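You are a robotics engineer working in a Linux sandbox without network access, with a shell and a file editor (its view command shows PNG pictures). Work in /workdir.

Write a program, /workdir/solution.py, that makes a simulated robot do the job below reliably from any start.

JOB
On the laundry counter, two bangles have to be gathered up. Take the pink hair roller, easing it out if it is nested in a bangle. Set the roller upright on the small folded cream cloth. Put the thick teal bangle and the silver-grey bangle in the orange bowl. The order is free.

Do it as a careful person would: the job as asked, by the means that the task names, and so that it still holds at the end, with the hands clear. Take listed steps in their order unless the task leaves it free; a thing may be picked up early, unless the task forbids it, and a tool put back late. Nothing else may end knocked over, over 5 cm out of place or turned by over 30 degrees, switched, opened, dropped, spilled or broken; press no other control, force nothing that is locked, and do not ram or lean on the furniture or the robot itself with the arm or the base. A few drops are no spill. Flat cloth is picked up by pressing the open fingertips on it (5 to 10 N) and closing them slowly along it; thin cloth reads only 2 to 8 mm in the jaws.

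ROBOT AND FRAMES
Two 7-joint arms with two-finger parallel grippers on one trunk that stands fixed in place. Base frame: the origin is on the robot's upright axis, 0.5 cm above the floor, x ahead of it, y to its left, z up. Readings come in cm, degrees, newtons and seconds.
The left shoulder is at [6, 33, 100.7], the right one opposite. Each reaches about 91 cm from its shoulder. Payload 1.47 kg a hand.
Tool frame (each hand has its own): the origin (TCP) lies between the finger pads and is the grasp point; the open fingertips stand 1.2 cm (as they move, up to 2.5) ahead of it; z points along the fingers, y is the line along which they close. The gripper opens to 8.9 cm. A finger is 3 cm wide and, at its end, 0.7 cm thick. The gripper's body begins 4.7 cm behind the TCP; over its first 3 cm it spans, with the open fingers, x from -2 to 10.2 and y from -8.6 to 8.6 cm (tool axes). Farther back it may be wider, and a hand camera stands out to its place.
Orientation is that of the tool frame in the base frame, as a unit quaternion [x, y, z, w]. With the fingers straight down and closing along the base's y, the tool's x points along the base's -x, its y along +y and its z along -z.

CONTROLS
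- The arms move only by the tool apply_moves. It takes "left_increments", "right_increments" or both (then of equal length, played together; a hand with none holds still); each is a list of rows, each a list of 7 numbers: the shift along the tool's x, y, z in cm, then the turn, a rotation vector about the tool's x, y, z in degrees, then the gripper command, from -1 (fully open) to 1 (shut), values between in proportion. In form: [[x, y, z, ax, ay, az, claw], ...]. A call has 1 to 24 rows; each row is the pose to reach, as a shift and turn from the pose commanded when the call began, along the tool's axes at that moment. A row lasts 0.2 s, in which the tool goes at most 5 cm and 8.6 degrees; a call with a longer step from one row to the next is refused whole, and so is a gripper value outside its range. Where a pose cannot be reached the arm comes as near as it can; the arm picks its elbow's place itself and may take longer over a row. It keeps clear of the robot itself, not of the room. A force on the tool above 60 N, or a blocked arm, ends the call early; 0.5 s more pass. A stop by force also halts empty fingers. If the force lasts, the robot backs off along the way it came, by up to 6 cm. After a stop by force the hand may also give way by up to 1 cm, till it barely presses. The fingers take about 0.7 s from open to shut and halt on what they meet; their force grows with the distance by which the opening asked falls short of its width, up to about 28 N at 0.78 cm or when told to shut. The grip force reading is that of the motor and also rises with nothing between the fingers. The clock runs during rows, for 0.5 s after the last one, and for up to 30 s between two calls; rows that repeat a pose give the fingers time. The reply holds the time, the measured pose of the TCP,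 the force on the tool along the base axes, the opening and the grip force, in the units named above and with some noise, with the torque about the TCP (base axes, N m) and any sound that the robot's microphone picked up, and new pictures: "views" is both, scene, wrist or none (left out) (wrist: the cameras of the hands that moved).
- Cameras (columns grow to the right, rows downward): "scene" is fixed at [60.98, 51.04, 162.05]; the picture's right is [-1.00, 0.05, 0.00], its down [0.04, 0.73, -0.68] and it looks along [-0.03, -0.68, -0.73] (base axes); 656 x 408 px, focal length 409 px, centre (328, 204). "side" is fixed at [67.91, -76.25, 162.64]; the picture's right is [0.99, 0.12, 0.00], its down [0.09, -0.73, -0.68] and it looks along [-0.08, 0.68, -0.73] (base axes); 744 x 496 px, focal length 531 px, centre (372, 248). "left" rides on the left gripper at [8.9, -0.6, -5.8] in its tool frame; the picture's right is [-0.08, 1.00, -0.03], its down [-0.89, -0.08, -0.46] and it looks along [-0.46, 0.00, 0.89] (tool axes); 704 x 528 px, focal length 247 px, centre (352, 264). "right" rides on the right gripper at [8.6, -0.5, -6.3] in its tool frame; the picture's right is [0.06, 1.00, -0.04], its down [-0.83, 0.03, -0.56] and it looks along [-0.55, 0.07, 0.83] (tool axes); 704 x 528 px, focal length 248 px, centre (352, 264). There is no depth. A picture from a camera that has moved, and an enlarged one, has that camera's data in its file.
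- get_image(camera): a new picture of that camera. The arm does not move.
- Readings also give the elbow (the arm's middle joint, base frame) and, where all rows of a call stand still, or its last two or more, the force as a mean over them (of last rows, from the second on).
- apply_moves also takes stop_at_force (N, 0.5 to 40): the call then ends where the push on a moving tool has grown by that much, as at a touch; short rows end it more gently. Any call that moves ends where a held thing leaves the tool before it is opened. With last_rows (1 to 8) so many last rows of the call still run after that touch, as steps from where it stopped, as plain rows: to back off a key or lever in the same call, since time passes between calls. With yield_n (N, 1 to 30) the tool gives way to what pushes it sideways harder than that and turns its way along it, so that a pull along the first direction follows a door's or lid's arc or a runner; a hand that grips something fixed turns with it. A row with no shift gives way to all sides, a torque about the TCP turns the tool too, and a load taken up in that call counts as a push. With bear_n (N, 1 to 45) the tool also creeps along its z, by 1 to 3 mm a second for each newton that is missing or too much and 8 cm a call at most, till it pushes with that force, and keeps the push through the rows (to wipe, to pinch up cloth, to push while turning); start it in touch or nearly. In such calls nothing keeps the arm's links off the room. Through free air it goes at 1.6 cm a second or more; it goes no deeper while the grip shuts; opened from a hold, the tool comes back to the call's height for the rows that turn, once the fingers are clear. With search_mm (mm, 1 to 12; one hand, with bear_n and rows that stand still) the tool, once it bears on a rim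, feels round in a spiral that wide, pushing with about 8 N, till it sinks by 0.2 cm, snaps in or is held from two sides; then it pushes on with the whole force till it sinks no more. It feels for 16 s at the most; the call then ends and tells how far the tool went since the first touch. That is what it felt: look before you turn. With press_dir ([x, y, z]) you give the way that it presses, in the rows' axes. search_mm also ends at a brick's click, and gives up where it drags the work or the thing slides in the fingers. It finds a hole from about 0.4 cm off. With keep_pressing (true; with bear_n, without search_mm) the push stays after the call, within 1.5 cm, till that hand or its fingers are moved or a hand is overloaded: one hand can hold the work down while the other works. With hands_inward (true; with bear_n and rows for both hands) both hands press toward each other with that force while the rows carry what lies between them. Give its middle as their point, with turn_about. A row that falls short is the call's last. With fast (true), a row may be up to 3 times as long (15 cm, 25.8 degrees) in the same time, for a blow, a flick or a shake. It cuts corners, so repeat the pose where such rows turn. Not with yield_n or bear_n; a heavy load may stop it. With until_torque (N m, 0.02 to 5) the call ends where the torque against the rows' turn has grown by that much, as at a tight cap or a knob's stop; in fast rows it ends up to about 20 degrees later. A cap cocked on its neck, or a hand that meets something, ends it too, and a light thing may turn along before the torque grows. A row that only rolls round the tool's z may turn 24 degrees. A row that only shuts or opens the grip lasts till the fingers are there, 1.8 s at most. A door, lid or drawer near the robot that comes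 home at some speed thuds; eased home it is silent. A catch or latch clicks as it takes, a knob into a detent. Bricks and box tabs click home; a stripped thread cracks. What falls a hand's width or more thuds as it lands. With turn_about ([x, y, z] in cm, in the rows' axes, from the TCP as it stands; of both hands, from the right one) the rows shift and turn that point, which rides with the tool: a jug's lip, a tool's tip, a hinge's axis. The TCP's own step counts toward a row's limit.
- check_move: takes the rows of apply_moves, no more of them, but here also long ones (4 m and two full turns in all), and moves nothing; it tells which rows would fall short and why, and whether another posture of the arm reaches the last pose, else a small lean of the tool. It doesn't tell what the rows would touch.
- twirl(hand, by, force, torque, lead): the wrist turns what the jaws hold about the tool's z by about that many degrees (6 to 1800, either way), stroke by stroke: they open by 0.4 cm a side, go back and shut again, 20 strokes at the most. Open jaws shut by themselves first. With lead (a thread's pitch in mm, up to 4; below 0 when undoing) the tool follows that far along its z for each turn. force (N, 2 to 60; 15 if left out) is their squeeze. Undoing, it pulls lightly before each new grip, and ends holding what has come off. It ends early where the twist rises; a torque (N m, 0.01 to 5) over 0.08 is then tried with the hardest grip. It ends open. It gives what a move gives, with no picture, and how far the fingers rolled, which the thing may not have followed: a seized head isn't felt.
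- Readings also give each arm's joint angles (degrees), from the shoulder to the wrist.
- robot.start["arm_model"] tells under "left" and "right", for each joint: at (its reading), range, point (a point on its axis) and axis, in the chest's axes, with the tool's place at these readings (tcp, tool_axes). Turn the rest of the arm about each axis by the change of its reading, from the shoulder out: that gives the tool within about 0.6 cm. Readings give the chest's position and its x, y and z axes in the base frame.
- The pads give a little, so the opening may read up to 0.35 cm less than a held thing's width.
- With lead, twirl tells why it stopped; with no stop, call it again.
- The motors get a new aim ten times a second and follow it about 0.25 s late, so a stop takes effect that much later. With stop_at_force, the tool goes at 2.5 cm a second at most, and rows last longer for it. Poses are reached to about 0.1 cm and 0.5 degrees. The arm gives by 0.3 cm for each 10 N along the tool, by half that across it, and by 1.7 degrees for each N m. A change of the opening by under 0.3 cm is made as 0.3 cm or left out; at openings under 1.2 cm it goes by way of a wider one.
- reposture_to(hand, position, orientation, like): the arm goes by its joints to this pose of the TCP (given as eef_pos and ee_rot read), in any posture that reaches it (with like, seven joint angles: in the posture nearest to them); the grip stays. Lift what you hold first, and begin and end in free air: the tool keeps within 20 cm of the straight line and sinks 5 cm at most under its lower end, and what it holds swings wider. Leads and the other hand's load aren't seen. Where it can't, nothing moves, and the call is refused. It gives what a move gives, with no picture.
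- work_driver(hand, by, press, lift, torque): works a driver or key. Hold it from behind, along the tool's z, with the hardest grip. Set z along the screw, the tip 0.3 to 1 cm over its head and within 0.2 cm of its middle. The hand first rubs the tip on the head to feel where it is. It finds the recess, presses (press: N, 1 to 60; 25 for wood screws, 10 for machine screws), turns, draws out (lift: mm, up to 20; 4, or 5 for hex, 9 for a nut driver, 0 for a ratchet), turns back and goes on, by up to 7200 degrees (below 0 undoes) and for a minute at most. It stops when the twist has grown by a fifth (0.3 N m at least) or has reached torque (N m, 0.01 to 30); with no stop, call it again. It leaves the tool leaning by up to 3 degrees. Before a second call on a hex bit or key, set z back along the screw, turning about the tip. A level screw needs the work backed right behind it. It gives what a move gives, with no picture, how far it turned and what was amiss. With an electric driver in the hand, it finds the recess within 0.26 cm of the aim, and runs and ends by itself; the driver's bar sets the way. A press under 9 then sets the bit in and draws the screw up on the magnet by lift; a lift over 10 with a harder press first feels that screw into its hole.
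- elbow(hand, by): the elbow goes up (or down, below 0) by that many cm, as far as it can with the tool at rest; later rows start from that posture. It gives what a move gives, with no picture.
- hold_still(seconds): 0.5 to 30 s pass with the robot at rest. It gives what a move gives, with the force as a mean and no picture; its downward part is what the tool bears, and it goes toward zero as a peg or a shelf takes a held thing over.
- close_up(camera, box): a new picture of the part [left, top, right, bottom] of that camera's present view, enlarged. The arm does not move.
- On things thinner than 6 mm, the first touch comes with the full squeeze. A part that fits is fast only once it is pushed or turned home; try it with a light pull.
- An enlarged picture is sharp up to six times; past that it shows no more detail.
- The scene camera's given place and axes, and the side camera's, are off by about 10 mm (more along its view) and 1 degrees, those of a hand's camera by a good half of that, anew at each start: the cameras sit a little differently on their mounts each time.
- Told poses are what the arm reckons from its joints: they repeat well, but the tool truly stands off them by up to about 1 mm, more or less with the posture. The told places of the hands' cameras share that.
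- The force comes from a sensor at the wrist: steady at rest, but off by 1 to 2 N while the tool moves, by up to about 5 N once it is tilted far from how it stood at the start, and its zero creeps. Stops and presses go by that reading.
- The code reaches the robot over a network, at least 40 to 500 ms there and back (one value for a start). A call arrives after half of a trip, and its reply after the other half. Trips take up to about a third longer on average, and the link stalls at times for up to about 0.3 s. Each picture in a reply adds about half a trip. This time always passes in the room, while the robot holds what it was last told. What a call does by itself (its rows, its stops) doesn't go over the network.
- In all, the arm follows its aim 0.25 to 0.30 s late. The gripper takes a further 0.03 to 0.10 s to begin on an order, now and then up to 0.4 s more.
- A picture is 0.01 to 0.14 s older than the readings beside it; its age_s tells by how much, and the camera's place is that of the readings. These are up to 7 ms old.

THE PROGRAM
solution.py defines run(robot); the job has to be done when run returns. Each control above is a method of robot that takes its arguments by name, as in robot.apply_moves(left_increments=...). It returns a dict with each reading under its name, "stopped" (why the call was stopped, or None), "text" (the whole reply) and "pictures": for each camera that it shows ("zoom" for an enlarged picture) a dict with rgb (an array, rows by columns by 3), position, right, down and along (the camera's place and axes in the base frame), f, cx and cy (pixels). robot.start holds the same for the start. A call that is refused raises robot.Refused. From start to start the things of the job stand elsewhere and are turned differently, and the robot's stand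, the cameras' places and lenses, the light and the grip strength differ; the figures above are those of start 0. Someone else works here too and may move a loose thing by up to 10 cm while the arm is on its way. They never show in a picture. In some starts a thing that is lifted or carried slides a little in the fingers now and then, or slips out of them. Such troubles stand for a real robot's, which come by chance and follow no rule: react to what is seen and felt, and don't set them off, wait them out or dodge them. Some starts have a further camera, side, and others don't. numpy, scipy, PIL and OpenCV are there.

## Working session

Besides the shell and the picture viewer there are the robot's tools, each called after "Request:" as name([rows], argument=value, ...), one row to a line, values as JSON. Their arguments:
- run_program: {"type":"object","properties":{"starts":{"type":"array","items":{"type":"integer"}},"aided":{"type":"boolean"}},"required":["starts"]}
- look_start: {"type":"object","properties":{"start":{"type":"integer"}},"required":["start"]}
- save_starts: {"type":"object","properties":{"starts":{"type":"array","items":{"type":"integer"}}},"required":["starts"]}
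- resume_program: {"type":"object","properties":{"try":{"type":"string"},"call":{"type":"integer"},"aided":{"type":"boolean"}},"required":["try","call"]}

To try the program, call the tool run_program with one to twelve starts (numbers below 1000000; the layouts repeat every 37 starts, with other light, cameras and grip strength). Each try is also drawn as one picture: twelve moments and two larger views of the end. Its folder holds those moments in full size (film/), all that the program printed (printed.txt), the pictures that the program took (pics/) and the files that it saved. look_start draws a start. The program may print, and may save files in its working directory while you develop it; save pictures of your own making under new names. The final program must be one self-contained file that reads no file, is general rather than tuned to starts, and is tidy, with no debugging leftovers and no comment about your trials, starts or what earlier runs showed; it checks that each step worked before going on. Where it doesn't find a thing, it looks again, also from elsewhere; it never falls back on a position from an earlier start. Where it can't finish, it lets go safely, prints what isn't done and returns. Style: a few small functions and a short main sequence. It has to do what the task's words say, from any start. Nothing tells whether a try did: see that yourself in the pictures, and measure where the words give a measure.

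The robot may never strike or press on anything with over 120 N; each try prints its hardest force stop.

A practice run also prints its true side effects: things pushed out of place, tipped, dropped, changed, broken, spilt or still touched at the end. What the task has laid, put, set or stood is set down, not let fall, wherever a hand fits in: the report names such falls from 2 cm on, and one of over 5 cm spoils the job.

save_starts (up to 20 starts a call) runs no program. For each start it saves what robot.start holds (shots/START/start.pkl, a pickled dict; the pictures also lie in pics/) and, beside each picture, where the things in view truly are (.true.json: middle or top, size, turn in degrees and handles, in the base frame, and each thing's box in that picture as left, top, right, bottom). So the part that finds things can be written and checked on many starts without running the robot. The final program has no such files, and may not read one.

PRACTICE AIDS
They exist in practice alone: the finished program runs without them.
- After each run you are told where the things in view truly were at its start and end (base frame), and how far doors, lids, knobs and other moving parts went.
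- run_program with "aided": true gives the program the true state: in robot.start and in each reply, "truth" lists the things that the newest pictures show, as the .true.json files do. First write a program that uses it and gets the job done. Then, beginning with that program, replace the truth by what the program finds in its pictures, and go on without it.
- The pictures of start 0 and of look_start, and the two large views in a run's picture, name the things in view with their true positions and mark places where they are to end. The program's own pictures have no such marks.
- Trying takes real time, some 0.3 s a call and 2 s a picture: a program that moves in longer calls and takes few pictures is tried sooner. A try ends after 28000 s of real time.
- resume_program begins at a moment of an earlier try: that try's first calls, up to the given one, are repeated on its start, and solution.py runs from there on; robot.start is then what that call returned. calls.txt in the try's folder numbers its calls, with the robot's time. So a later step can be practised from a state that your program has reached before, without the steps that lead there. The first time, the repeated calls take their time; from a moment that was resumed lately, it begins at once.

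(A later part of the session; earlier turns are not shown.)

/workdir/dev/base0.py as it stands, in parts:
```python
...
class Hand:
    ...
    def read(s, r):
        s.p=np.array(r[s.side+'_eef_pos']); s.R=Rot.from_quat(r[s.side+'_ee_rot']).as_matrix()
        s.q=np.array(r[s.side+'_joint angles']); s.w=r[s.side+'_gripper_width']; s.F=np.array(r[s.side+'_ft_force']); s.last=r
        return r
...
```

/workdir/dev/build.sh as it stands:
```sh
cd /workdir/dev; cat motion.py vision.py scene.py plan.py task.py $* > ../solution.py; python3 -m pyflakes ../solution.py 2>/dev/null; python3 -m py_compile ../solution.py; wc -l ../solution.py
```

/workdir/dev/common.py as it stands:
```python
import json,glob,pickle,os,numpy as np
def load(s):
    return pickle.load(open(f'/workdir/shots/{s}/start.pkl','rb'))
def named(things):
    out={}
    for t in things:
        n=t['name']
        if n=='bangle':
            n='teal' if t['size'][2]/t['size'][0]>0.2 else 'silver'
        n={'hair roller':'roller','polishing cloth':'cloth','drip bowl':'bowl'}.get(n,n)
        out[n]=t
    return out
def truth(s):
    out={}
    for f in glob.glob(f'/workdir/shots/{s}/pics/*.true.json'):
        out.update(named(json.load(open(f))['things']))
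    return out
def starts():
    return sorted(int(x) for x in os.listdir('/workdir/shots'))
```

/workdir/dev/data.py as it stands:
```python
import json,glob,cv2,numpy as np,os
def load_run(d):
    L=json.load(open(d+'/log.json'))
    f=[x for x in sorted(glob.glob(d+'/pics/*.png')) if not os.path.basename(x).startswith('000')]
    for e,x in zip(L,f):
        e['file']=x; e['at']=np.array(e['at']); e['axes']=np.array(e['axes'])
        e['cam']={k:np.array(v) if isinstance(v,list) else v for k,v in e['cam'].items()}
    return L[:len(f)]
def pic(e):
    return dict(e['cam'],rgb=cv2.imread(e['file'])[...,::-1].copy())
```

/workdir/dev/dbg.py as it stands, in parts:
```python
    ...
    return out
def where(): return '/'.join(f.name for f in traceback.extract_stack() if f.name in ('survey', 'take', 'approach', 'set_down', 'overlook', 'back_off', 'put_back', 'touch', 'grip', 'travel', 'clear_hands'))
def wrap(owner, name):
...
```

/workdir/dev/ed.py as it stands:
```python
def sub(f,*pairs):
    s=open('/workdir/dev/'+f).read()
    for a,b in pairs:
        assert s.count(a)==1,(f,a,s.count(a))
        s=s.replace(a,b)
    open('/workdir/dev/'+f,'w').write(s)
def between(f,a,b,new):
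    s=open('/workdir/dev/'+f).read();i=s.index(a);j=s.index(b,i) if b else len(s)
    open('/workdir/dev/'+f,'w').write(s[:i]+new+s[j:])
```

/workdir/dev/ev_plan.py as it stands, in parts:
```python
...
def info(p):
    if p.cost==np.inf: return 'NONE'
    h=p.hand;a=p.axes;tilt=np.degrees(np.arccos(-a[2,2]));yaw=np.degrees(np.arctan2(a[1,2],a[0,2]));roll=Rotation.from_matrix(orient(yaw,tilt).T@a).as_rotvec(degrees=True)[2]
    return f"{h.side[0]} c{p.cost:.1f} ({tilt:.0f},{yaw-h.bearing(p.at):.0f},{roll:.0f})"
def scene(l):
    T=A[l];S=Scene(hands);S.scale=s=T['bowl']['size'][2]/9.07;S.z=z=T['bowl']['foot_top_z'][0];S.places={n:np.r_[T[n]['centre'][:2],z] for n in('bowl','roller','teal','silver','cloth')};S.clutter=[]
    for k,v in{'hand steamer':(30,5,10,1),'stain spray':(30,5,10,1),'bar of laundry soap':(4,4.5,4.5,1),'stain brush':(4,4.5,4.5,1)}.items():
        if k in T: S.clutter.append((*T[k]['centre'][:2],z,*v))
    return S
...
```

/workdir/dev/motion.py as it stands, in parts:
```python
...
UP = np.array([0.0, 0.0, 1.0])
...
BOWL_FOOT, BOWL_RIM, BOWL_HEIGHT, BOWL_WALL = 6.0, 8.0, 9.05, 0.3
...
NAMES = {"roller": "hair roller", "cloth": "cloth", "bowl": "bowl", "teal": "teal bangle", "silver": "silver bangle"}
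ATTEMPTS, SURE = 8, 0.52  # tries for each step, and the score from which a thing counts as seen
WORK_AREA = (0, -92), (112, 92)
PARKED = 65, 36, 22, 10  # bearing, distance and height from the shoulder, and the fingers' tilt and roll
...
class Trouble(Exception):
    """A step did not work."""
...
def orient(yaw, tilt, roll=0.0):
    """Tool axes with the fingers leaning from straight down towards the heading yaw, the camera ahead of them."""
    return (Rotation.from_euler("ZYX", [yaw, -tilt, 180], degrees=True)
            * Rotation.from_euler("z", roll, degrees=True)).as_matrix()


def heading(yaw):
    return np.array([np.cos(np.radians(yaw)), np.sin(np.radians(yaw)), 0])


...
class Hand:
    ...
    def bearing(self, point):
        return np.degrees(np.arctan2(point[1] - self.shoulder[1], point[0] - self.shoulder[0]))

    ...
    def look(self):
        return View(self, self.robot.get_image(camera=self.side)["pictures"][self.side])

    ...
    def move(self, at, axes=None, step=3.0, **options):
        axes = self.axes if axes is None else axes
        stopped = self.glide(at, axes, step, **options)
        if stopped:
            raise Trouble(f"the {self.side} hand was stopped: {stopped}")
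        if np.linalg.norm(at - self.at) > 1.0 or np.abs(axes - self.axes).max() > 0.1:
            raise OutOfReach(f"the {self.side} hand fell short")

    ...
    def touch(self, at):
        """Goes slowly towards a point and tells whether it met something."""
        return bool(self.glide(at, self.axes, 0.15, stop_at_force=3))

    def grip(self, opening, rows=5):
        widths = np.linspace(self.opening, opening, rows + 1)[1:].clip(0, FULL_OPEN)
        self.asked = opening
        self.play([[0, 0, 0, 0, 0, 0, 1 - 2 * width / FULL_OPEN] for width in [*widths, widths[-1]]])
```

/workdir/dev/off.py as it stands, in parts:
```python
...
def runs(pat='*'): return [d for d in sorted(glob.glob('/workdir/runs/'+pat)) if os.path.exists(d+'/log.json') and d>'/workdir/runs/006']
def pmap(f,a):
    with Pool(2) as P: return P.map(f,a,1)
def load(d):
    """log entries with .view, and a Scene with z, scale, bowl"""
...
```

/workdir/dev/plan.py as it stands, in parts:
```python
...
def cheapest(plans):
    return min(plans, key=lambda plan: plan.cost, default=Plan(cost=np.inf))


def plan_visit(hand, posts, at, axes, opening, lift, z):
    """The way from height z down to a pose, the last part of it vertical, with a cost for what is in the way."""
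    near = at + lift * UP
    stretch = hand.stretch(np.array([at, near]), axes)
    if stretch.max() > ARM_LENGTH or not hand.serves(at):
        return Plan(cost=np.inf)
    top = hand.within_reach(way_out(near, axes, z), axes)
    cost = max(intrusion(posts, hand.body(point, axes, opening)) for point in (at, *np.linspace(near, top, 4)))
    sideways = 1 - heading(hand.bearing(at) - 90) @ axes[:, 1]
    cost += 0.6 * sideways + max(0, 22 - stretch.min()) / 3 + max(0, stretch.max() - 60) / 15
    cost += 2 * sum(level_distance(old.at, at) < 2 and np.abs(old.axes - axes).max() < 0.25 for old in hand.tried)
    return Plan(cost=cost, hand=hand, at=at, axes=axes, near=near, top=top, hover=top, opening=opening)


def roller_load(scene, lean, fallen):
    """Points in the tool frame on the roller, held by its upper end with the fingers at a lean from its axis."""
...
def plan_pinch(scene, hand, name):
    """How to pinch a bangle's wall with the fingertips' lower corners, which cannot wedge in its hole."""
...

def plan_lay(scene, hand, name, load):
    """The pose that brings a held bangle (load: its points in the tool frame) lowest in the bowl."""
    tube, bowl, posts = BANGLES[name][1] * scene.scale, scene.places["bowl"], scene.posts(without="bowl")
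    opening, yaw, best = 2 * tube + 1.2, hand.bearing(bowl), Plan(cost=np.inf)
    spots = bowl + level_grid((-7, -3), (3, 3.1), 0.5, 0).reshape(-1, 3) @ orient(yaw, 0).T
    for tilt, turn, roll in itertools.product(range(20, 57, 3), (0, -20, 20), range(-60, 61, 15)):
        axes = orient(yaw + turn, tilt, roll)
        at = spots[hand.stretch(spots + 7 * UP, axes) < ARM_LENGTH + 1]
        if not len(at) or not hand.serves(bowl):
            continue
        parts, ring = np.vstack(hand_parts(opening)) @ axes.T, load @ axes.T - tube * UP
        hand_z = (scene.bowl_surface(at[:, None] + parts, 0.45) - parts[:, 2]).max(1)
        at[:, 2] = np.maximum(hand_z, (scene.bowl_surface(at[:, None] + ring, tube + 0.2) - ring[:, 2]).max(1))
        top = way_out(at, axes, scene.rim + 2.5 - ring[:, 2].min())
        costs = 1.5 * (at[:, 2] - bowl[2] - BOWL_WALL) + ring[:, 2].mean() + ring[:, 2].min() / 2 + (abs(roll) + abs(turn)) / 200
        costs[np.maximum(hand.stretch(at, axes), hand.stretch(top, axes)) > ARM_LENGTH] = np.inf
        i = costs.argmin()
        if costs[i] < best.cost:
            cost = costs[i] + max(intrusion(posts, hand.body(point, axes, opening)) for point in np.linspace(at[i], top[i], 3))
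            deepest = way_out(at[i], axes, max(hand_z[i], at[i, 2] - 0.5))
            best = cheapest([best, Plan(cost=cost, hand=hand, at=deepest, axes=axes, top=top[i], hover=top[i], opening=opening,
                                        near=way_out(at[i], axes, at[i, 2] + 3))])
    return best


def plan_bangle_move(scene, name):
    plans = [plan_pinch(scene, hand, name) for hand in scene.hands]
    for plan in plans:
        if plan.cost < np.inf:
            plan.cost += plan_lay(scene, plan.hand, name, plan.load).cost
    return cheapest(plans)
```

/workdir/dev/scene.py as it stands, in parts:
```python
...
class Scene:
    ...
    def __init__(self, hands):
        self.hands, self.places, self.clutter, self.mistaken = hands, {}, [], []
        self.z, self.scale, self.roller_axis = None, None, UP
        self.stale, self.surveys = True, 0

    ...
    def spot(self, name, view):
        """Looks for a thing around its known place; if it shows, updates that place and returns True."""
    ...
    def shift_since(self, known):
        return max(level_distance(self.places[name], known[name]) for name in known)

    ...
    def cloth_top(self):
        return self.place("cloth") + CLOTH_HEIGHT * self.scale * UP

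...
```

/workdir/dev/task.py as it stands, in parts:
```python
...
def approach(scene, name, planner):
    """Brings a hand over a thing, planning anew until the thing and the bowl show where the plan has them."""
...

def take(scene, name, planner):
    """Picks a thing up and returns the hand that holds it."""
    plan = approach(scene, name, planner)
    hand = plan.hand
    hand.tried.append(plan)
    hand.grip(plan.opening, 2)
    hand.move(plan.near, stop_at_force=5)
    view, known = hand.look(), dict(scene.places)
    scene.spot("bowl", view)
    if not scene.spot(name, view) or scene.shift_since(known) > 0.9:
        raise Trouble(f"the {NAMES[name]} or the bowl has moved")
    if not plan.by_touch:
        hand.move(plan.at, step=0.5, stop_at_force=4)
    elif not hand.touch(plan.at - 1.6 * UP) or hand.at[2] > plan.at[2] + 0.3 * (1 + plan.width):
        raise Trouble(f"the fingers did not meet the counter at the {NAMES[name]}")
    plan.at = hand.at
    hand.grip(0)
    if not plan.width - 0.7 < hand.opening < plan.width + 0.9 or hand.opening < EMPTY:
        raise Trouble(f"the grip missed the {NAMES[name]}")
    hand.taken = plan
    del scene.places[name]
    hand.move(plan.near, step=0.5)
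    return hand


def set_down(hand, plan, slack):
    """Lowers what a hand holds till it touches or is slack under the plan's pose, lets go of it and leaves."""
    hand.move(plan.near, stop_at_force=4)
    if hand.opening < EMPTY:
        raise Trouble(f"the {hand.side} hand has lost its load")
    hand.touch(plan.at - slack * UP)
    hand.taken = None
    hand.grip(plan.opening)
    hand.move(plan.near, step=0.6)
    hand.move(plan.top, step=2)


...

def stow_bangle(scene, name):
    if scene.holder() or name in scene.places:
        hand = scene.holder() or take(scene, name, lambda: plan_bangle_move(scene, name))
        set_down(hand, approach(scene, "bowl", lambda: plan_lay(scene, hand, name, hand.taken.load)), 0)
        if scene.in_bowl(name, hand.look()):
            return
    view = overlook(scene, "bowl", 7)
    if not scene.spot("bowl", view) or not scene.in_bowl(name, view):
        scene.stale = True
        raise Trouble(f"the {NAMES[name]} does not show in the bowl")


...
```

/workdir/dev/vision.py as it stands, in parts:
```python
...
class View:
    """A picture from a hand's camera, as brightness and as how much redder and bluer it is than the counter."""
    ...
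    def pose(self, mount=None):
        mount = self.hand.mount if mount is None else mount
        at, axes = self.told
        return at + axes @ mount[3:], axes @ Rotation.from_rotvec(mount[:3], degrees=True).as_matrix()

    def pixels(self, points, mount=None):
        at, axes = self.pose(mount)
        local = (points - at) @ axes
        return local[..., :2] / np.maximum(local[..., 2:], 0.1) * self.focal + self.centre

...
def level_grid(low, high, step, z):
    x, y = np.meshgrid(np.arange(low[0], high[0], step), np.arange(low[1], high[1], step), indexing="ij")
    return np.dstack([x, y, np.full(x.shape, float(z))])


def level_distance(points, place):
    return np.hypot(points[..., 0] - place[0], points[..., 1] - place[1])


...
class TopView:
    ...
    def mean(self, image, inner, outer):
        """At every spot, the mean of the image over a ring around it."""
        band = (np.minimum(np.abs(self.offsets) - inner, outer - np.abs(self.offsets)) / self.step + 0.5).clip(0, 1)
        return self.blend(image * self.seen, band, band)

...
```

```bash
cd /workdir/runs; for n in 2020 2021; do echo == $n; awk '/dropping/{f=1} f' 012_start$n/trace.txt | grep -v "survey/travel\|search bowl\|search teal\|search silver" | cut -c1-170 | head -48; done
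```

```text
== 2020
  TROUBLE dropping roller
    l t 84.2 approach [75.4  21.4  89.87] w 6.23 F [0.4, -1.1, -0.3] q [-10  65  33  36  -1  84   1]  
      moved roller [74.3 20.4 88. ] -> [76.7 20.4 85.3] tilt 90 in tool [-0.9 -0.   2.2] -> [ 1.5 -1.4  4.4]
    l t 85.0 approach [75.4  22.81 92.48] w 6.23 F [0.4, -1.0, -0.2] q [-6 71 33 19 -2 94  1]  
    l t 87.8 approach/grip [75.35 22.83 92.48] w 0.0 F [0.3, -1.0, 0.0] q [-6 72 32 17 -2 95  1]  
  TROUBLE test drop
    l t 89.6 back_off/grip [75.35 22.83 92.48] w 0.0 F [0.3, -1.0, 0.0] q [-6 72 32 17 -2 95  1]  
    l t 91.6 back_off/grip [75.35 22.83 92.48] w 1.52 F [0.3, -1.1, 0.0] q [-6 72 32 17 -2 95  1]  
    l t 93.2 back_off [74.45 22.94 94.97] w 1.52 F [0.4, -0.9, 0.0] q [-12  61  33  36   0  89   2]  
    l t 94.6 back_off [ 72.47  24.75 101.38] w 1.52 F [0.0, -1.0, -0.3] q [-14  56  34  34   1  95   3]  
  TROUBLE the hair roller has not been found
  search cloth 12 survey [86.73 21.78 83.84] score 0.68 err [-0.27 -0.02] 
  search fallen 12 survey [76.73 20.49 83.84] score 1.19 err [0.03 0.09] [0.96 0.29 0.  ]
  learn 10.7s [(87, 78, 30), (95, -54, 30), (102, -29, 30), (71, -64, 4), (74, -82, 4), (74, -78, 4), (74, -54, 4), (86, -48, 4), (92, 86, 4), (97, -56, 4), (99, 51, 4), 
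    r t 143.3 take/approach/travel [ 21.35 -65.72 122.72] w 8.87 F [0.1, 0.2, 0.2] q [-36 -26 -19  99 -10  96   9]  
    l t 147.2 take/approach/travel [ 67.72  17.59 101.15] w 8.87 F [-1.2, -0.8, 1.0] q [-91 -35 101 121 -10   6  54]  
  search fallen 1 take/approach [76.82 20.53 83.84] score 1.03 err [0.12 0.13] [0.96 0.28 0.  ]
  plan roller left cost 1.6 tilt 55 turn 28 roll -0 [73.83 19.62 86.74]
    l t 149.4 take/grip [ 67.77  17.62 101.23] w 5.61 F [-0.8, -0.6, 0.7] q [-91 -35 101 121 -10   6  54]  
    l t 155.3 take [73.86 19.55 89.46] w 5.55 F [-0.9, -0.6, 0.5] q [-115  -50  122  112   -6   -6   57]  
  search fallen 1 take [76.81 20.56 83.84] score 1.00 err [0.11 0.16] [0.96 0.28 0.  ]
    l t 161.5 take/touch [73.81 19.63 86.18] w 5.61 F [-0.6, -0.6, 1.5] q [-117  -54  123  111   -4   -9   58] stopped in row 24 (left hand): the force on the tool change
    l t 163.9 take/grip [73.82 19.63 86.37] w 2.94 F [-1.6, -1.0, 4.3] q [-117  -54  123  112   -4   -9   58]  
    l t 165.9 take [73.79 19.64 89.35] w 2.94 F [-1.0, -0.5, 0.4] q [-116  -50  122  112   -5   -6   56]  
    l t 171.0 approach/travel [ 83.77  23.94 101.41] w 2.94 F [-0.3, -0.9, 0.3] q [-160  -51  142   52   58   62  124]  
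  search cloth 1 approach [86.54 21.78 83.84] score 0.65 err [-0.46 -0.02] 
  plan cloth left cost 1.3 tilt 35 turn -30 roll -180 [85.63 22.64 90.92]
    l t 175.7 set_down [85.62 22.75 93.71] w 2.94 F [-0.1, -0.7, 0.3] q [-160  -59  142   50   62   57  121]  
    l t 181.1 set_down/touch [85.65 22.61 90.63] w 2.94 F [0.0, -0.8, 1.0] q [-160  -61  143   52   64   54  119] stopped in row 24 (left hand): the force on the tool cha
    l t 183.0 set_down/grip [85.65 22.59 90.59] w 4.77 F [-0.1, -0.8, 0.6] q [-160  -61  143   53   64   54  119]  
    l t 184.8 set_down [85.57 22.72 93.73] w 4.77 F [0.0, -0.9, 0.3] q [-160  -60  141   50   63   57  121]  
    l t 186.2 set_down [ 83.67  24.05 101.35] w 4.77 F [0.0, -0.9, 0.2] q [-159  -52  137   52   62   64  123]  
    l t 191.3 overlook/travel [ 76.73  23.21 103.32] w 4.77 F [-0.3, -0.7, 0.9] q [-143  -24  149   99   32   17  -22]  
  search cloth 1  [86.79 21.78 83.84] score 0.77 err [-0.21 -0.02] 
  search fallen 1  [87.38 21.84 84.97] score 0.94 err [ 0.78 -0.06] [ 0.99 -0.13  0.  ]
  TROUBLE the roller does not stand on the cloth
    l t 194.0 take/approach/travel [ 78.77  22.95 101.42] w 4.77 F [-0.7, -0.9, 0.7] q [-152  -28  162   98   53    1  -43]  
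  search fallen 1 take/approach [87.23 21.8  84.97] score 0.94 err [ 0.63 -0.1 ] [ 0.99 -0.16  0.  ]
  plan roller left cost 1.6 tilt 55 turn 0 roll -0 [84.14 22.21 87.87]
    l t 196.4 take/grip [ 78.73  22.93 101.37] w 5.55 F [-0.8, -0.8, 0.8] q [-153  -28  163   98   53    1  -44]  
    l t 201.8 take [84.15 22.23 90.72] w 5.55 F [-0.7, -0.9, 1.0] q [-156  -49  166   78   82    0  -70]  
  search fallen 1 take [87.   21.19 84.97] score 0.91 err [ 0.4  -0.71] [0.49 0.87 0.  ]
    l t 207.8 take/touch [84.15 22.2  87.31] w 5.55 F [-0.8, -0.8, 2.7] q [-142  -58  142   76  106   12  -76]  
    l t 209.0 take/touch [84.15 22.2  87.31] w 5.55 F [-0.1, -0.9, 2.0] q [-142  -58  142   76  106   12  -76] stopped in row 3 (left hand): the force on the tool changed
    l t 212.2 take/grip [84.21 22.25 87.5 ] w 2.45 F [-1.0, -0.5, 4.2] q [-142  -58  142   76  107   12  -76]  
    l t 214.2 take [84.12 22.14 90.53] w 2.45 F [-0.6, -0.9, 0.6] q [-140  -56  139   78  100   13  -69]  
    l t 219.7 approach/travel [ 83.25  20.39 101.31] w 2.45 F [-0.8, -0.2, 0.2] q [-140  -58  121   54   34   55 -157]  
  search cloth 1 approach [86.76 21.78 83.84] score 0.58 err [-0.24 -0.02] 
== 2021
  TROUBLE dropping roller
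    l t 87.8 approach [58.86 22.03 91.33] w 6.19 F [0.0, 0.0, -0.2] q [-14  27  37  94 -26  75  -6]  
      moved roller [58.1 23.  89.6] -> [61.  21.7 86.7] tilt 90 in tool [-0.8 -0.   2. ] -> [ 2.8 -0.5  4.2]
    l t 89.4 approach [59.21 21.27 95.19] w 6.19 F [0.0, 0.3, -0.3] q [-13  26  38  89 -25  81  -7]  
    l t 93.0 approach/grip [59.16 21.19 95.27] w 0.0 F [0.1, 0.1, -0.2] q [-13  26  38  89 -25  81  -7]  
  TROUBLE test drop
    l t 94.8 back_off/grip [59.17 21.18 95.27] w 0.0 F [0.1, 0.1, -0.2] q [-13  26  38  89 -25  81  -7]  
    l t 96.8 back_off/grip [59.17 21.18 95.27] w 1.48 F [0.1, 0.1, -0.2] q [-13  26  38  89 -25  81  -7]  
    l t 98.4 back_off [59.22 21.12 97.76] w 1.48 F [0.0, 0.3, -0.2] q [-12  26  38  86 -24  85  -8]  
    l t 99.5 back_off [ 59.38  20.73 102.59] w 1.48 F [0.1, 0.3, -0.3] q [-10  26  37  77 -24  93  -9]  
  TROUBLE the hair roller has not been found
  search cloth 12 survey [63.48 32.5  85.06] score 0.80 err [-0.22  0.1 ] 
  search fallen 12 survey [60.93 21.65 85.06] score 0.75 err [-0.07 -0.05] [ 0.82 -0.57  0.  ]
  learn 11.3s [(87, -37, 30), (86, 87, 30), (97, -9, 30), (61, -56, 4), (67, -41, 4), (75, -35, 4), (102, -9, 4)] [array([ 0.35,  0.25, -0.25, -0.4 , -0.39,  0.37]), arra
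    r t 151.1 take/approach/travel [ 21.42 -65.63 122.7 ] w 8.89 F [-0.5, 0.1, 0.3] q [-32 -26 -21  99 -12  96  11]  
    l t 154.9 take/approach/travel [ 53.14  27.05 102.48] w 8.89 F [-0.2, -0.3, 0.5] q [ 52 -34 -46 152  32   6 -65]  
  search fallen 1 take/approach [61.04 21.51 85.06] score 0.73 err [ 0.04 -0.19] [ 0.83 -0.56  0.  ]
  plan roller left cost 0.7 tilt 55 turn -24 roll -0 [58.42 23.31 88.  ]
    l t 157.3 take/grip [ 53.13  27.04 102.57] w 5.59 F [-0.2, -0.3, 0.5] q [ 52 -34 -46 152  32   6 -64]  
    l t 163.2 take [58.47 23.29 90.83] w 5.59 F [0.0, -0.4, 0.5] q [105 -44 -92 146  30 -21 -75]  
  search fallen 1 take [60.97 21.47 85.06] score 0.78 err [-0.03 -0.23] [ 0.83 -0.56  0.  ]
    l t 167.4 take/touch [58.48 23.28 88.82] w 5.59 F [0.1, -0.5, 1.0] q [108 -48 -96 146  27 -24 -76] stopped in row 16 (left hand): the force on the tool changed by as 
    l t 169.9 take/grip [58.41 23.23 88.9 ] w 3.04 F [-0.3, -0.3, 3.1] q [108 -48 -96 147  27 -25 -76]  
      moved cloth [63.7 32.4 85.7] -> [63.1 31.8 86.3] tilt 10 in tool [ -3.1 -10.5   1.1] -> [-2.7 -9.7  0.7]
    l t 171.3 take [58.48 23.37 90.69] w 3.04 F [0.0, -0.6, -0.1] q [105 -45 -93 146  28 -22 -75]  
      moved cloth [63.1 31.8 86.3] -> [63.  31.7 85.7] tilt 0 in tool [-2.7 -9.7  0.7] -> [-4.7 -9.4  2. ]
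    l t 175.1 approach/travel [ 64.78  28.83 102.82] w 3.04 F [0.3, 0.2, -0.7] q [ 176  -58 -112   40  -79  128  -48]  
  search cloth 1 approach [62.98 31.86 85.06] score 0.65 err [-0.02  0.16] 
  plan cloth left cost 0.4 tilt 35 turn 111 roll -180 [63.94 31.18 92.29]
    l t 179.4 set_down [63.89 31.21 95.02] w 3.04 F [0.4, 0.2, -0.4] q [ 159  -59 -108   64  -74  119  -37]  
    l t 184.4 set_down/touch [64.01 31.2  92.31] w 3.04 F [0.4, 0.3, 0.0] q [ 158  -60 -108   67  -75  116  -35] stopped in row 22 (left hand): the force on the tool chan
    l t 186.4 set_down/grip [64.01 31.2  92.31] w 4.75 F [0.3, 0.3, 0.0] q [ 158  -60 -108   67  -75  116  -35]  
    l t 187.9 set_down [63.92 31.18 95.14] w 4.75 F [0.4, 0.3, -0.4] q [ 160  -59 -108   64  -74  119  -37]  
    l t 189.6 set_down [ 64.68  28.82 102.68] w 4.75 F [0.1, 0.5, -0.8] q [ 175  -58 -112   41  -78  128  -48]  
    l t 193.2 overlook/travel [ 52.99  32.06 104.82] w 4.75 F [0.2, -0.4, -0.2] q [ 77 -67 -58 143 -87  59  55]  
  search cloth 1  [62.9  31.76 85.06] score 0.72 err [-0.1   0.06] 
  search fallen 1  [64.12 33.64 86.21] score 0.82 err [1.02 0.24] [0.98 0.2  0.  ]
  TROUBLE the roller does not stand on the cloth
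    l t 196.8 take/approach/travel [ 55.5   31.86 102.74] w 4.75 F [0.1, -0.5, -0.1] q [  80  -59  -62  145 -106   59   82]  
  search fallen 1 take/approach [64.18 33.55 86.21] score 0.80 err [1.08 0.15] [0.99 0.17 0.  ]
  plan roller left cost 0.6 tilt 55 turn 11 roll -0 [61.05 32.93 89.15]
    l t 199.2 take/grip [ 55.48  31.88 102.78] w 5.55 F [0.1, -0.3, 0.0] q [  80  -59  -62  145 -106   59   82]  
    l t 204.6 take [61.06 32.95 91.84] w 5.55 F [0.4, -0.4, 0.0] q [  95  -58  -88  139 -128   54   94]  
  search fallen 1 take [63.63 32.54 86.21] score 1.02 err [ 0.53 -0.86] [0.04 1.   0.  ]
  TROUBLE the hair roller or the bowl has moved
    l t 206.9 clear_hands/back_off [61.03 32.91 94.47] w 5.59 F [0.1, -0.3, 0.1] q [  93  -56  -84  138 -123   54   91]  
    l t 208.5 clear_hands/back_off [ 56.84  32.14 102.68] w 5.55 F [0.3, -0.3, -0.1] q [  81  -57  -64  143 -107   57   82]  
    l t 211.7 clear_hands/travel [ 21.2   65.47 122.84] w 5.59 F [0.7, -0.3, 0.1] q [ 42 -59 -37  93 -52 125  49]  
```

View /workdir/runs/012_start2020/film.png

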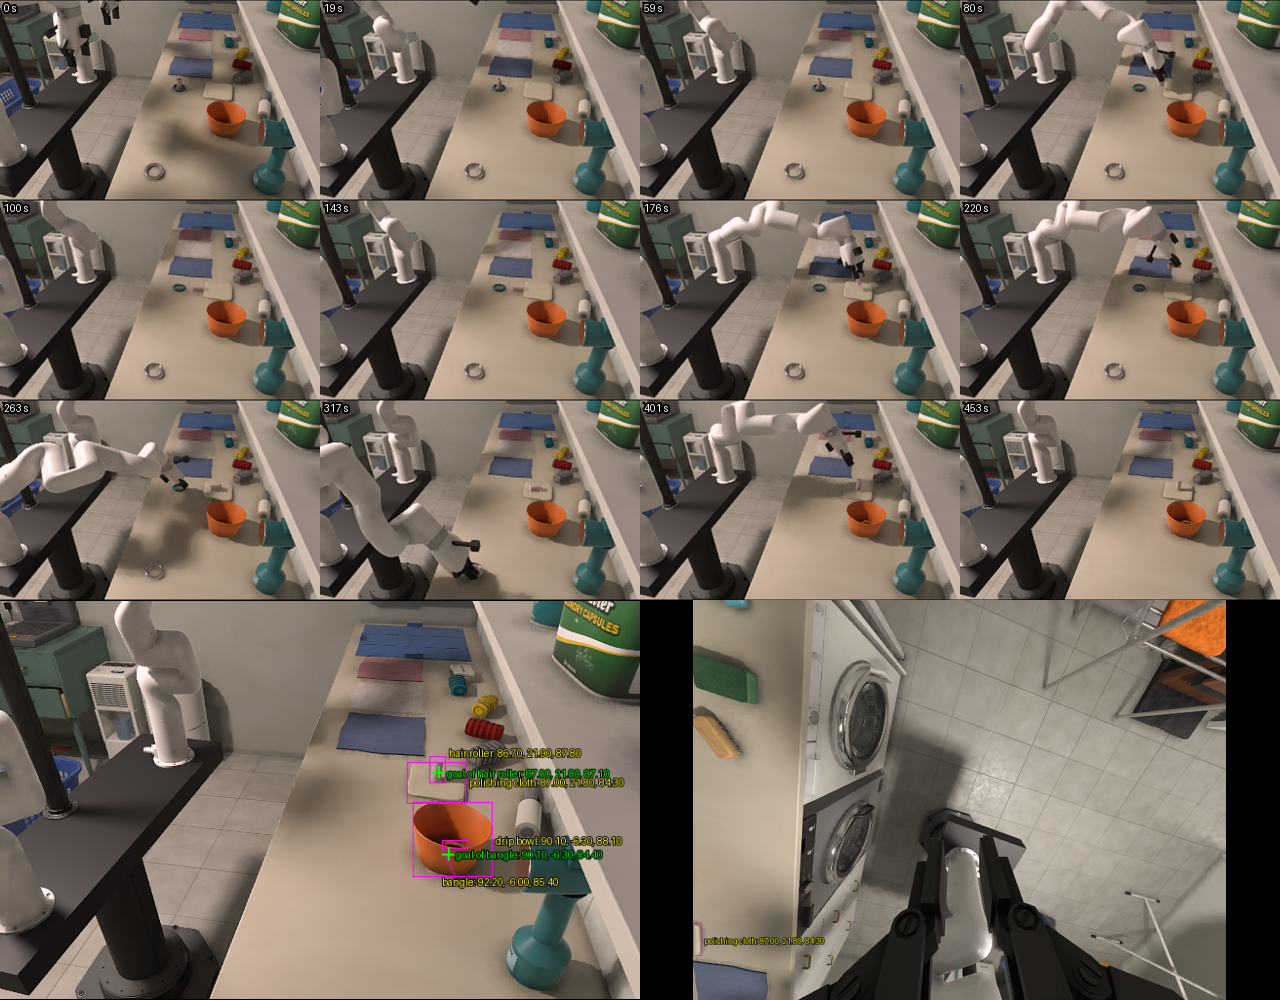

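```bash
cd /workdir/dev && cat > t.py <<'E'
from off import *
rows=[]
for d in runs('012*'):
    L=load_run(d);ims=[]
    for i,e in enumerate(L):
        T=e['truth'].get('roller')
        if not T or T['tilt']<45: continue
        c=np.array(T['centre']);h=Plan(mount=np.array(L[11 if e['side']=='right' else 0]['mount']),tint=np.zeros(2),at=e['at'],axes=e['axes'],opening=e['opening'],loads=lambda:[])
        v=View(h,pic(e));p=v.pixels(c);dist=(c-v.pose()[0])@v.pose()[1][:,2]
        if not(20<p[0]<684 and 20<p[1]<508) or np.linalg.norm(c-v.pose()[0])>55 or e['loads']: continue
        r=int(5.5*v.focal/dist);im=cv2.resize(cv2.getRectSubPix(v.rgb[...,::-1].copy(),(2*r,2*r),tuple(p.tolist())),(160,160),interpolation=cv2.INTER_CUBIC)
        cv2.putText(im,'%s %d t%d'%(d[-4:],i,T['tilt']),(2,12),0,.4,(0,255,255));ims.append(im)
    if ims: rows.append(np.hstack((ims+[ims[0]*0]*9)[:9]))
cv2.imwrite('m1.jpg',np.vstack(rows))
E
python3 t.py; cd ../runs; for n in 2022 2030; do echo == $n; awk '/dropping/{f=1} f' 012_start$n/trace.txt | grep -v "survey/travel\|search bowl\|search teal\|search silver" | cut -c1-150 | sed -n 11,36p; done
```

```text
== 2022
    l t 95.9 back_off [ 30.92  64.72 108.77] w 1.49 F [0.1, 0.4, -0.3] q [-26  10 -42  88  22 113 -54]  
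  TROUBLE the hair roller has not been found
  search cloth 12 survey [30.67 69.01 90.55] score 0.80 err [-0.13 -0.19] 
  search fallen 12 survey [30.68 54.69 90.55] score 1.01 err [-0.22 -0.01] [0.97 0.23 0.  ]
  learn 11.2s [(88, 59, 30), (91, 8, 30), (77, 72, 4), (91, 29, 4), (93, 61, 4), (98, 2, 4), (110, -8, 4)] [array([ 0.35, -0.15, -0.39,  0.26, -0.34, 
    r t 145.8 take/approach/travel [ 21.47 -65.83 122.8 ] w 8.88 F [0.4, -0.2, 0.5] q [-36 -25 -19  98 -10  96   9]  
    l t 149.4 take/approach/travel [ 38.17  56.51 108.89] w 8.84 F [0.2, -0.5, 0.4] q [-14  19 -20  75  -8 124 -24]  
  search roller 1 take/approach [37.73 56.19 90.55] score 0.53 err [6.83 1.49] 
    l t 154.1 take/approach/travel [ 35.44  54.45 108.68] w 8.84 F [-0.3, 0.2, -0.3] q [-18 -48 -13 146 -16  51  13]  
  search fallen 1 take/approach [30.43 54.57 90.55] score 0.92 err [-0.47 -0.13] [0.97 0.25 0.  ]
    l t 158.0 take/approach/travel [ 38.17  56.55 108.89] w 8.84 F [0.1, -0.4, 0.7] q [-14  20 -20  75  -8 124 -22]  
  search fallen 1 take/approach [16.89 52.1  90.55] score 0.96 err [-14.01  -2.6 ] [0.72 0.69 0.  ]
    l t 161.8 take/approach/travel [ 22.76  57.52 108.75] w 8.84 F [0.1, 0.1, 0.2] q [-21  -2 -29 100  -6 121  -8]  
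  search fallen 1 take/approach [28.78 54.37 90.55] score 0.80 err [-2.12 -0.33] [ 0.97 -0.23  0.  ]
    l t 166.5 take/approach/travel [ 36.29  52.76 108.82] w 8.84 F [0.1, -0.6, 0.7] q [ -6   4 -13  96 -21 114 -34]  
  search fallen 1 take/approach [30.2  54.57 90.55] score 1.02 err [-0.7  -0.13] [0.99 0.13 0.  ]
  TROUBLE there is no clear way to the hair roller
    l t 169.6 take/approach/travel [ 38.    55.55 108.8 ] w 8.84 F [0.4, -0.4, 0.5] q [-11  16 -18  80 -12 121 -26]  
  search fallen 1 take/approach [29.76 54.41 90.55] score 0.80 err [-1.14 -0.29] [0.98 0.22 0.  ]
    l t 172.5 take/approach/travel [ 37.43  56.16 108.88] w 8.84 F [0.3, -0.5, 0.6] q [-13  17 -20  78  -9 123 -23]  
  search fallen 1 take/approach [29.99 54.46 90.55] score 0.81 err [-0.91 -0.24] [0.98 0.22 0.  ]
  plan roller left cost 1.0 tilt 40 turn -206 roll 180 [33.28 55.21 93.59]
    l t 175.2 take/grip [ 37.51  56.16 108.87] w 5.64 F [0.3, -0.5, 0.5] q [-13  17 -20  78  -9 123 -23]  
    l t 181.2 take [33.3  55.19 96.33] w 5.64 F [0.3, -0.2, 0.3] q [-12  10 -20 108 -10 101 -19]  
  search fallen 1 take [17.15 51.63 90.55] score 0.63 err [-13.75  -3.07] [0.97 0.22 0.  ]
  TROUBLE the hair roller or the bowl has moved
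== 2030
  TROUBLE the hair roller has not been found
  search cloth 12 survey [77.13 15.34 84.01] score 0.74 err [-0.17 -0.06] 
  search fallen 12 survey [70.8  15.48 85.15] score 0.80 err [-0.   -0.12] [ 0.88 -0.48  0.  ]
  learn 12.2s [(78, -37, 30), (84, -66, 30), (98, 66, 30), (54, -58, 4), (55, -89, 4), (55, -85, 4), (58, -71, 4), (59, -86, 4), (81, -38, 4), (81, -5
    r t 147.3 take/approach/travel [ 21.31 -65.74 122.77] w 8.89 F [0.3, 0.6, 0.9] q [-31 -26 -22  99 -12  96  11]  
    l t 151.1 take/approach/travel [ 63.04  19.66 101.3 ] w 8.89 F [0.1, -0.1, 0.3] q [103 -20 -92 136 -12  -9 -16]  
  search fallen 1 take/approach [71.06 15.59 85.15] score 0.77 err [ 0.26 -0.01] [ 0.88 -0.48  0.  ]
  plan roller left cost 1.2 tilt 55 turn -14 roll -0 [68.29 17.1  88.08]
    l t 153.5 take/grip [ 63.12  19.71 101.38] w 5.56 F [0.1, -0.2, 0.1] q [104 -20 -92 136 -12  -9 -15]  
    l t 158.9 take [68.25 17.14 90.87] w 5.56 F [-0.2, -0.2, 0.2] q [ 149  -32 -134  127   -2  -22  -28]  
  search fallen 1 take [70.64 15.41 85.15] score 0.65 err [-0.16 -0.19] [ 0.89 -0.45  0.  ]
    l t 164.8 take/touch [68.29 17.05 87.29] w 5.56 F [0.0, -0.2, 0.2] q [ 153  -37 -139  126   -6  -26  -26]  
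    l t 166.6 take/touch [68.32 17.08 86.52] w 5.56 F [0.1, -0.2, 0.2] q [ 154  -38 -140  126   -5  -27  -27]  
  TROUBLE the fingers did not meet the counter at the hair roller
    l t 168.2 back_off [68.3  17.05 89.06] w 5.56 F [0.1, -0.3, -0.1] q [ 152  -34 -138  127   -5  -24  -26]  
    l t 170.4 back_off [ 62.52  20.1  101.58] w 5.56 F [0.1, -0.3, 0.1] q [ 99 -20 -90 137 -16  -8 -12]  
    l t 172.6 take/approach/travel [ 65.3   18.14 101.66] w 5.56 F [0.5, -0.9, 0.3] q [ 128  -18 -111  111  -17   34   -3]  
  search fallen 1 take/approach [70.8  15.7  85.15] score 0.60 err [0.  0.1] [ 0.88 -0.48  0.  ]
  plan roller left cost 2.1 tilt 30 turn -12 roll -0 [67.98 17.11 88.08]
    l t 174.6 take/grip [ 65.3   18.16 101.63] w 5.56 F [0.0, -0.3, 0.0] q [ 128  -18 -111  111  -17   34   -3]  
    l t 179.6 take [67.97 17.05 90.83] w 5.56 F [0.2, -0.2, 0.2] q [ 147  -30 -130  111  -35   23    9]  
  search fallen 1 take [70.32 15.87 85.15] score 0.75 err [-0.48  0.27] [ 0.87 -0.49  0.  ]
    l t 185.4 take/touch [67.99 17.08 87.41] w 5.56 F [0.1, -0.2, 0.2] q [ 150  -34 -135  111  -40   19   12]  
    l t 187.4 take/touch [68.03 17.12 86.54] w 5.56 F [0.2, -0.2, 0.9] q [ 152  -34 -137  112  -40   17   12]  
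  TROUBLE the fingers did not meet the counter at the hair roller
    l t 189.0 clear_hands/back_off [67.96 17.16 88.97] w 5.56 F [0.1, -0.4, -0.2] q [ 149  -32 -133  111  -37   20   10]  
```

View /workdir/dev/m1.jpg

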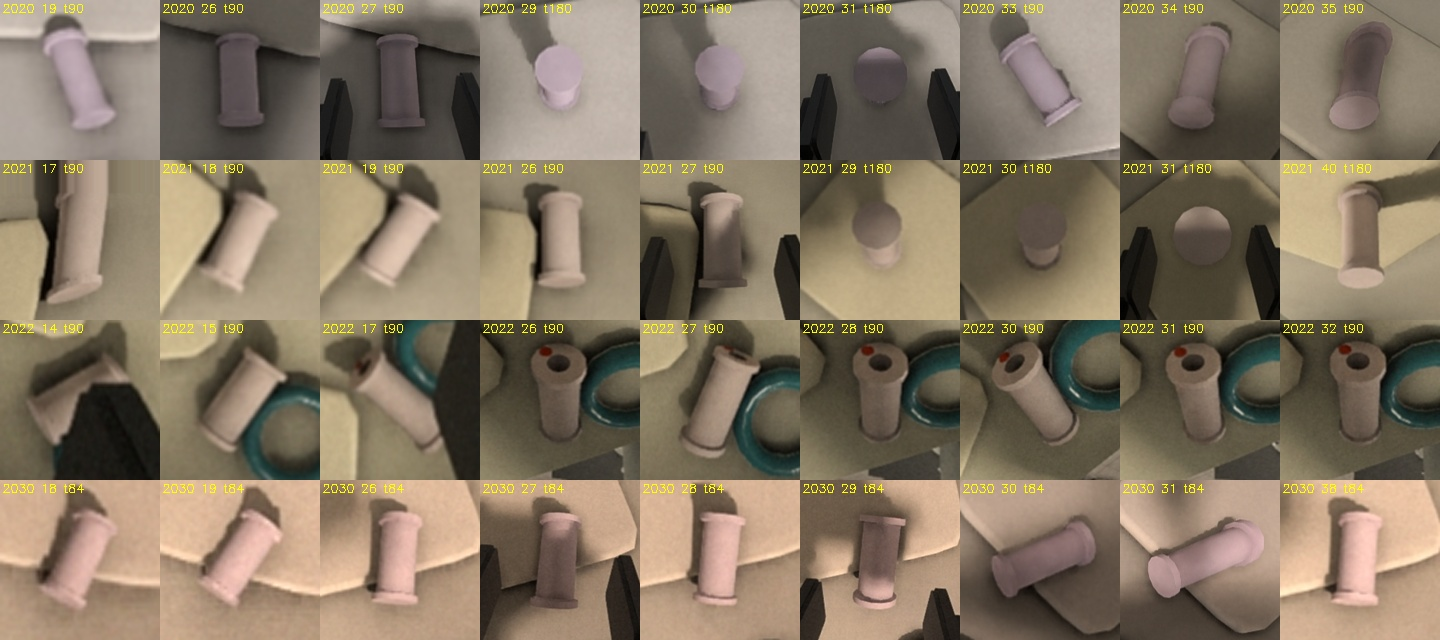

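```bash
cd /workdir/dev
grep -A4 "set_down/touch" ../runs/012_start2032/trace.txt | grep "moved\|touch" | cut -c1-150; grep -A4 "set_down/touch" ../runs/012_start2020/trace.txt | grep "moved [ts]" | cut -c1-150
cat > t.py <<'E'
from ev_plan import *
import off
src=open('plan.py').read().replace('range(20, 57, 3), (0, -20, 20), range(-60, 61, 15)','range(20, 66, 3), (0,), range(-90, 91, 10)').replace('(3, 3.1)','(5, 3.1)')
G=dict(vars(off));exec(src,G)
def job(l):
    o=''
    for sh,g in ((0,vars(off)),(0,G),(2,G),(4,G),(6,G),(-3,G)):
        S=scene(l);s,z=S.scale,S.z;S.places['roller']=S.cloth_top();b=S.places['bowl'];h=min(hands,key=lambda h:level_distance(b,h.shoulder));S.places['bowl']=b-sh*heading(h.bearing(b))
        p=plan_pinch(S,h,'teal')
        if p.cost==np.inf: h=hands[h is hands[0]];p=plan_pinch(S,h,'teal')
        q=g['plan_lay'](S,h,'teal',p.load)
        if q.cost==np.inf: o+=' | none';continue
        H=(q.at+p.load@q.axes.T)[:,2]-z-.3-.72*s;o+=f" | {sh}: {info(q)[7:]} {H.mean():.1f}/{H.min():.1f}"
    return f"{l} d{level_distance(b,h.shoulder):.0f} s{s:.2f}"+o
for o in pmap(job,[6,22,23,34,28,1,2,3]): print(o)
print(sorted((round(min(level_distance(scene(l).places['bowl'],h.shoulder) for h in hands)),l) for l in range(37))[::-1])
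E
python3 t.py
```

```text
    r t 177.4 set_down/touch [65.45  8.49 99.95] w 3.28 F [-0.6, -0.1, 0.3] q [-102  -48  114   79   58   53  -29] stopped in row 22 (right hand): the
    r t 225.3 set_down/touch [ 91.35 -18.19 100.78] w 1.48 F [-0.7, -0.4, -0.6] q [-156  -71  125   32   65   45  -49]  
      moved teal [ 91.1 -16.1  97.7] -> [ 90.9 -16.   94.1] tilt 0 in tool [-0.8 -2.9  2.2] -> [-3.2 -4.4  4.7]
    r t 271.6 set_down/touch [ 90.27 -12.36 100.81] w 1.04 F [-0.8, -0.5, -0.7] q [-152  -74  114   27   71   47   17]  
      moved silver [ 90.6 -14.3  97.6] -> [ 91.3 -13.1  94.9] tilt 20 in tool [-1.1  2.9  2.1] -> [-2.8  2.7  4.7]
      moved teal [88.2 -6.  88.6] -> [89.5 -8.1 84.8] tilt 0 in tool [-1.  -2.7  2.2] -> [-3.5 -0.9  5.4]
      moved silver [90.4 -6.9 88.2] -> [92.2 -6.  85.4] tilt 17 in tool [-1.6 -2.7  1.9] -> [-2.4 -3.2  5.3]
6 d87 s0.94 | 0: (47,1,-15) 3.3/2.7 | 0: (47,1,-20) 3.4/2.6 | 2: (41,1,-20) 2.2/1.6 | 4: (35,1,-40) 1.3/0.2 | 6: (29,1,-20) 0.8/0.0 | -3: (47,1,-10) 4.6/4.1
22 d88 s0.95 | 0: (41,1,-15) 3.9/3.4 | 0: (41,1,-10) 3.8/3.5 | 2: (44,1,-10) 2.9/2.5 | 4: (38,1,-20) 1.6/1.0 | 6: (32,1,-30) 1.0/0.1 | -3: (50,1,-10) 5.0/4.4
23 d86 s0.97 | 0: (44,1,-15) 3.2/2.6 | 0: (44,1,-10) 3.1/2.7 | 2: (38,1,-30) 1.9/1.0 | 4: (32,1,-40) 1.2/-0.0 | 6: (26,1,-20) 0.6/-0.3 | -3: (47,1,-10) 4.6/4.1
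34 d86 s1.05 | 0: (47,2,-30) 3.8/2.6 | 0: (44,1,-10) 3.6/3.2 | 2: (38,1,-20) 2.4/1.7 | 4: (41,-0,-50) 1.6/-0.1 | 6: (35,0,-40) 1.2/-0.1 | -3: (56,1,-10) 5.4/4.4
28 d82 s1.08 | 0: (41,-1,-60) 1.8/-0.2 | 0: (41,0,-50) 1.2/-0.5 | 2: (38,1,-40) 1.1/-0.2 | 4: (32,1,-30) 0.6/-0.5 | 6: (29,1,-20) 0.6/-0.2 | -3: (53,-1,-90) 3.7/0.9
1 d76 s1.08 | 0: (32,1,-30) 0.6/-0.5 | 0: (29,1,-20) 0.6/-0.2 | 2: (29,1,-20) 0.6/-0.2 | 4: (29,1,-20) 0.6/-0.2 | 6: (29,1,-20) 0.6/-0.2 | -3: (35,0,-40) 0.8/-0.5
2 d71 s1.06 | 0: (23,-1,15) 1.0/-0.0 | 0: (26,-1,20) 0.9/-0.1 | 2: (26,-1,20) 0.9/-0.1 | 4: (26,-1,20) 0.9/-0.1 | 6: (26,-1,20) 0.9/-0.1 | -3: (26,-1,20) 0.9/-0.1
3 d57 s1.06 | 0: (23,1,-15) 1.0/-0.1 | 0: (26,1,-20) 0.9/-0.1 | 2: (26,1,-20) 0.9/-0.1 | 4: (26,1,-20) 0.9/-0.1 | 6: (26,1,-20) 0.9/-0.1 | -3: (26,1,-20) 0.9/-0.1
[(88, 22), (87, 6), (86, 34), (86, 23), (84, 12), (83, 13), (82, 28), (82, 0), (81, 29), (81, 16), (80, 36), (80, 7), (79, 35), (79, 25), (79, 15), (79, 8), (78, 31), (78, 30), (78, 17), (77, 21), (77, 20), (77, 19), (77, 9), (76, 32), (76, 27), (76, 10), (76, 1), (75, 26), (75, 11), (74, 5), (71, 4), (71, 2), (69, 24), (69, 18), (61, 33), (57, 3), (52, 14)]
```

```bash
cd /workdir/dev && python3 - <<'E'
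from ed import *
sub('motion.py',('WORK_AREA =','BOWL_FAR, BOWL_DRAW = 83.5, 4.0  # a bowl this far from the shoulder is drawn this much nearer\nWORK_AREA ='))
sub('scene.py',('self.stale, self.surveys = True, 0','self.stale, self.surveys, self.bowl_drawn = True, 0, False'))
sub('plan.py',('range(20, 57, 3), (0, -20, 20), range(-60, 61, 15)','range(20, 60, 3), (0, -20, 20), range(-60, 61, 12)'),
('level_grid((-7, -3), (3, 3.1), 0.5, 0)','level_grid((-7, -3), (4.1, 3.1), 0.5, 0)'),
('def plan_bangle_move','''def plan_rim(scene, hand):
    """How to hold the bowl by a side of its rim, with the pads along its wall."""
    bowl, posts, plans = scene.place("bowl"), scene.posts(without="bowl"), []
    flare = np.arctan2(BOWL_RIM - BOWL_FOOT, BOWL_HEIGHT)
    for tilt, turn, side in itertools.product(range(35, 66, 5), range(-40, 41, 10), (1, -1)):
        yaw = hand.bearing(bowl) + turn
        axes = Rotation.from_rotvec(-side * flare * heading(yaw)).as_matrix() @ orient(yaw, tilt)
        at = np.r_[bowl[:2], scene.rim + 0.5] + side * (BOWL_RIM * scene.scale - 0.1) * heading(yaw + 90)
        plans.append(plan_visit(hand, posts, at, axes, 3.4, 3.5, scene.rim + 9))
        plans[-1].cost, plans[-1].width = plans[-1].cost + abs(tilt - 45) / 40, 0.6
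    return cheapest(plans)


def plan_bangle_move'''))
between('task.py','def take(','def set_down','''def grasp(scene, name, planner):
    """Shuts a hand on a thing and returns the plan that it went by."""
    plan = approach(scene, name, planner)
    hand = plan.hand
    hand.tried.append(plan)
    hand.grip(plan.opening, 2)
    hand.move(plan.near, stop_at_force=5)
    view, known = hand.look(), dict(scene.places)
    scene.spot("bowl", view)
    if not scene.spot(name, view) or scene.shift_since(known) > 0.9:
        raise Trouble(f"the {NAMES[name]} or the bowl has moved")
    if not plan.by_touch:
        hand.move(plan.at, step=0.5, stop_at_force=4)
    elif not hand.touch(plan.at - 1.6 * UP) or hand.at[2] > plan.at[2] + 0.3 * (1 + plan.width):
        raise Trouble(f"the fingers did not meet the counter at the {NAMES[name]}")
    plan.at = hand.at
    hand.grip(0)
    if not max(plan.width - 0.6, 0.1) < hand.opening < plan.width + 0.9:
        raise Trouble(f"the grip missed the {NAMES[name]}")
    return plan


def take(scene, name, planner):
    """Picks a thing up and returns the hand that holds it."""
    plan = grasp(scene, name, planner)
    plan.hand.taken = plan
    del scene.places[name]
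    plan.hand.move(plan.near, step=0.5)
    return plan.hand


''')
sub('plan.py',('hover=top, opening=opening)\n\n\ndef roller_load','hover=top, opening=opening, by_touch=False)\n\n\ndef roller_load'))
sub('task.py',('''def stow_bangle(scene, name):
''','''def draw_bowl(scene):
    """Slides a far bowl a little nearer, where there is room, so that a hand can reach down into it."""
    bowl = scene.place("bowl")
    hand = min(scene.hands, key=lambda hand: level_distance(bowl, hand.shoulder))
    shift = -BOWL_DRAW * heading(hand.bearing(bowl))
    room = all(level_distance(place, bowl + shift) > (16 if name == "cloth" else 12) * scene.scale
               for name, place in scene.places.items() if name != "bowl")
    if room and level_distance(bowl, hand.shoulder) > BOWL_FAR:
        scene.bowl_drawn = True
        plan = grasp(scene, "bowl", lambda: plan_rim(scene, hand))
        hand.move(plan.at + shift, step=0.4, stop_at_force=10)
        scene.places["bowl"] = scene.places["bowl"] + shift
        hand.grip(plan.opening)
        hand.move(plan.near + shift, step=0.6)
        hand.move(plan.top + shift, step=2)


def stow_bangle(scene, name):
    if name in scene.places and not scene.bowl_drawn:
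        draw_bowl(scene)
'''))
sub('dbg.py',("('survey', 'take',","('survey', 'draw_bowl', 'take',"))
E
sh build.sh dbg.py
```

```text
1039 ../solution.py
```

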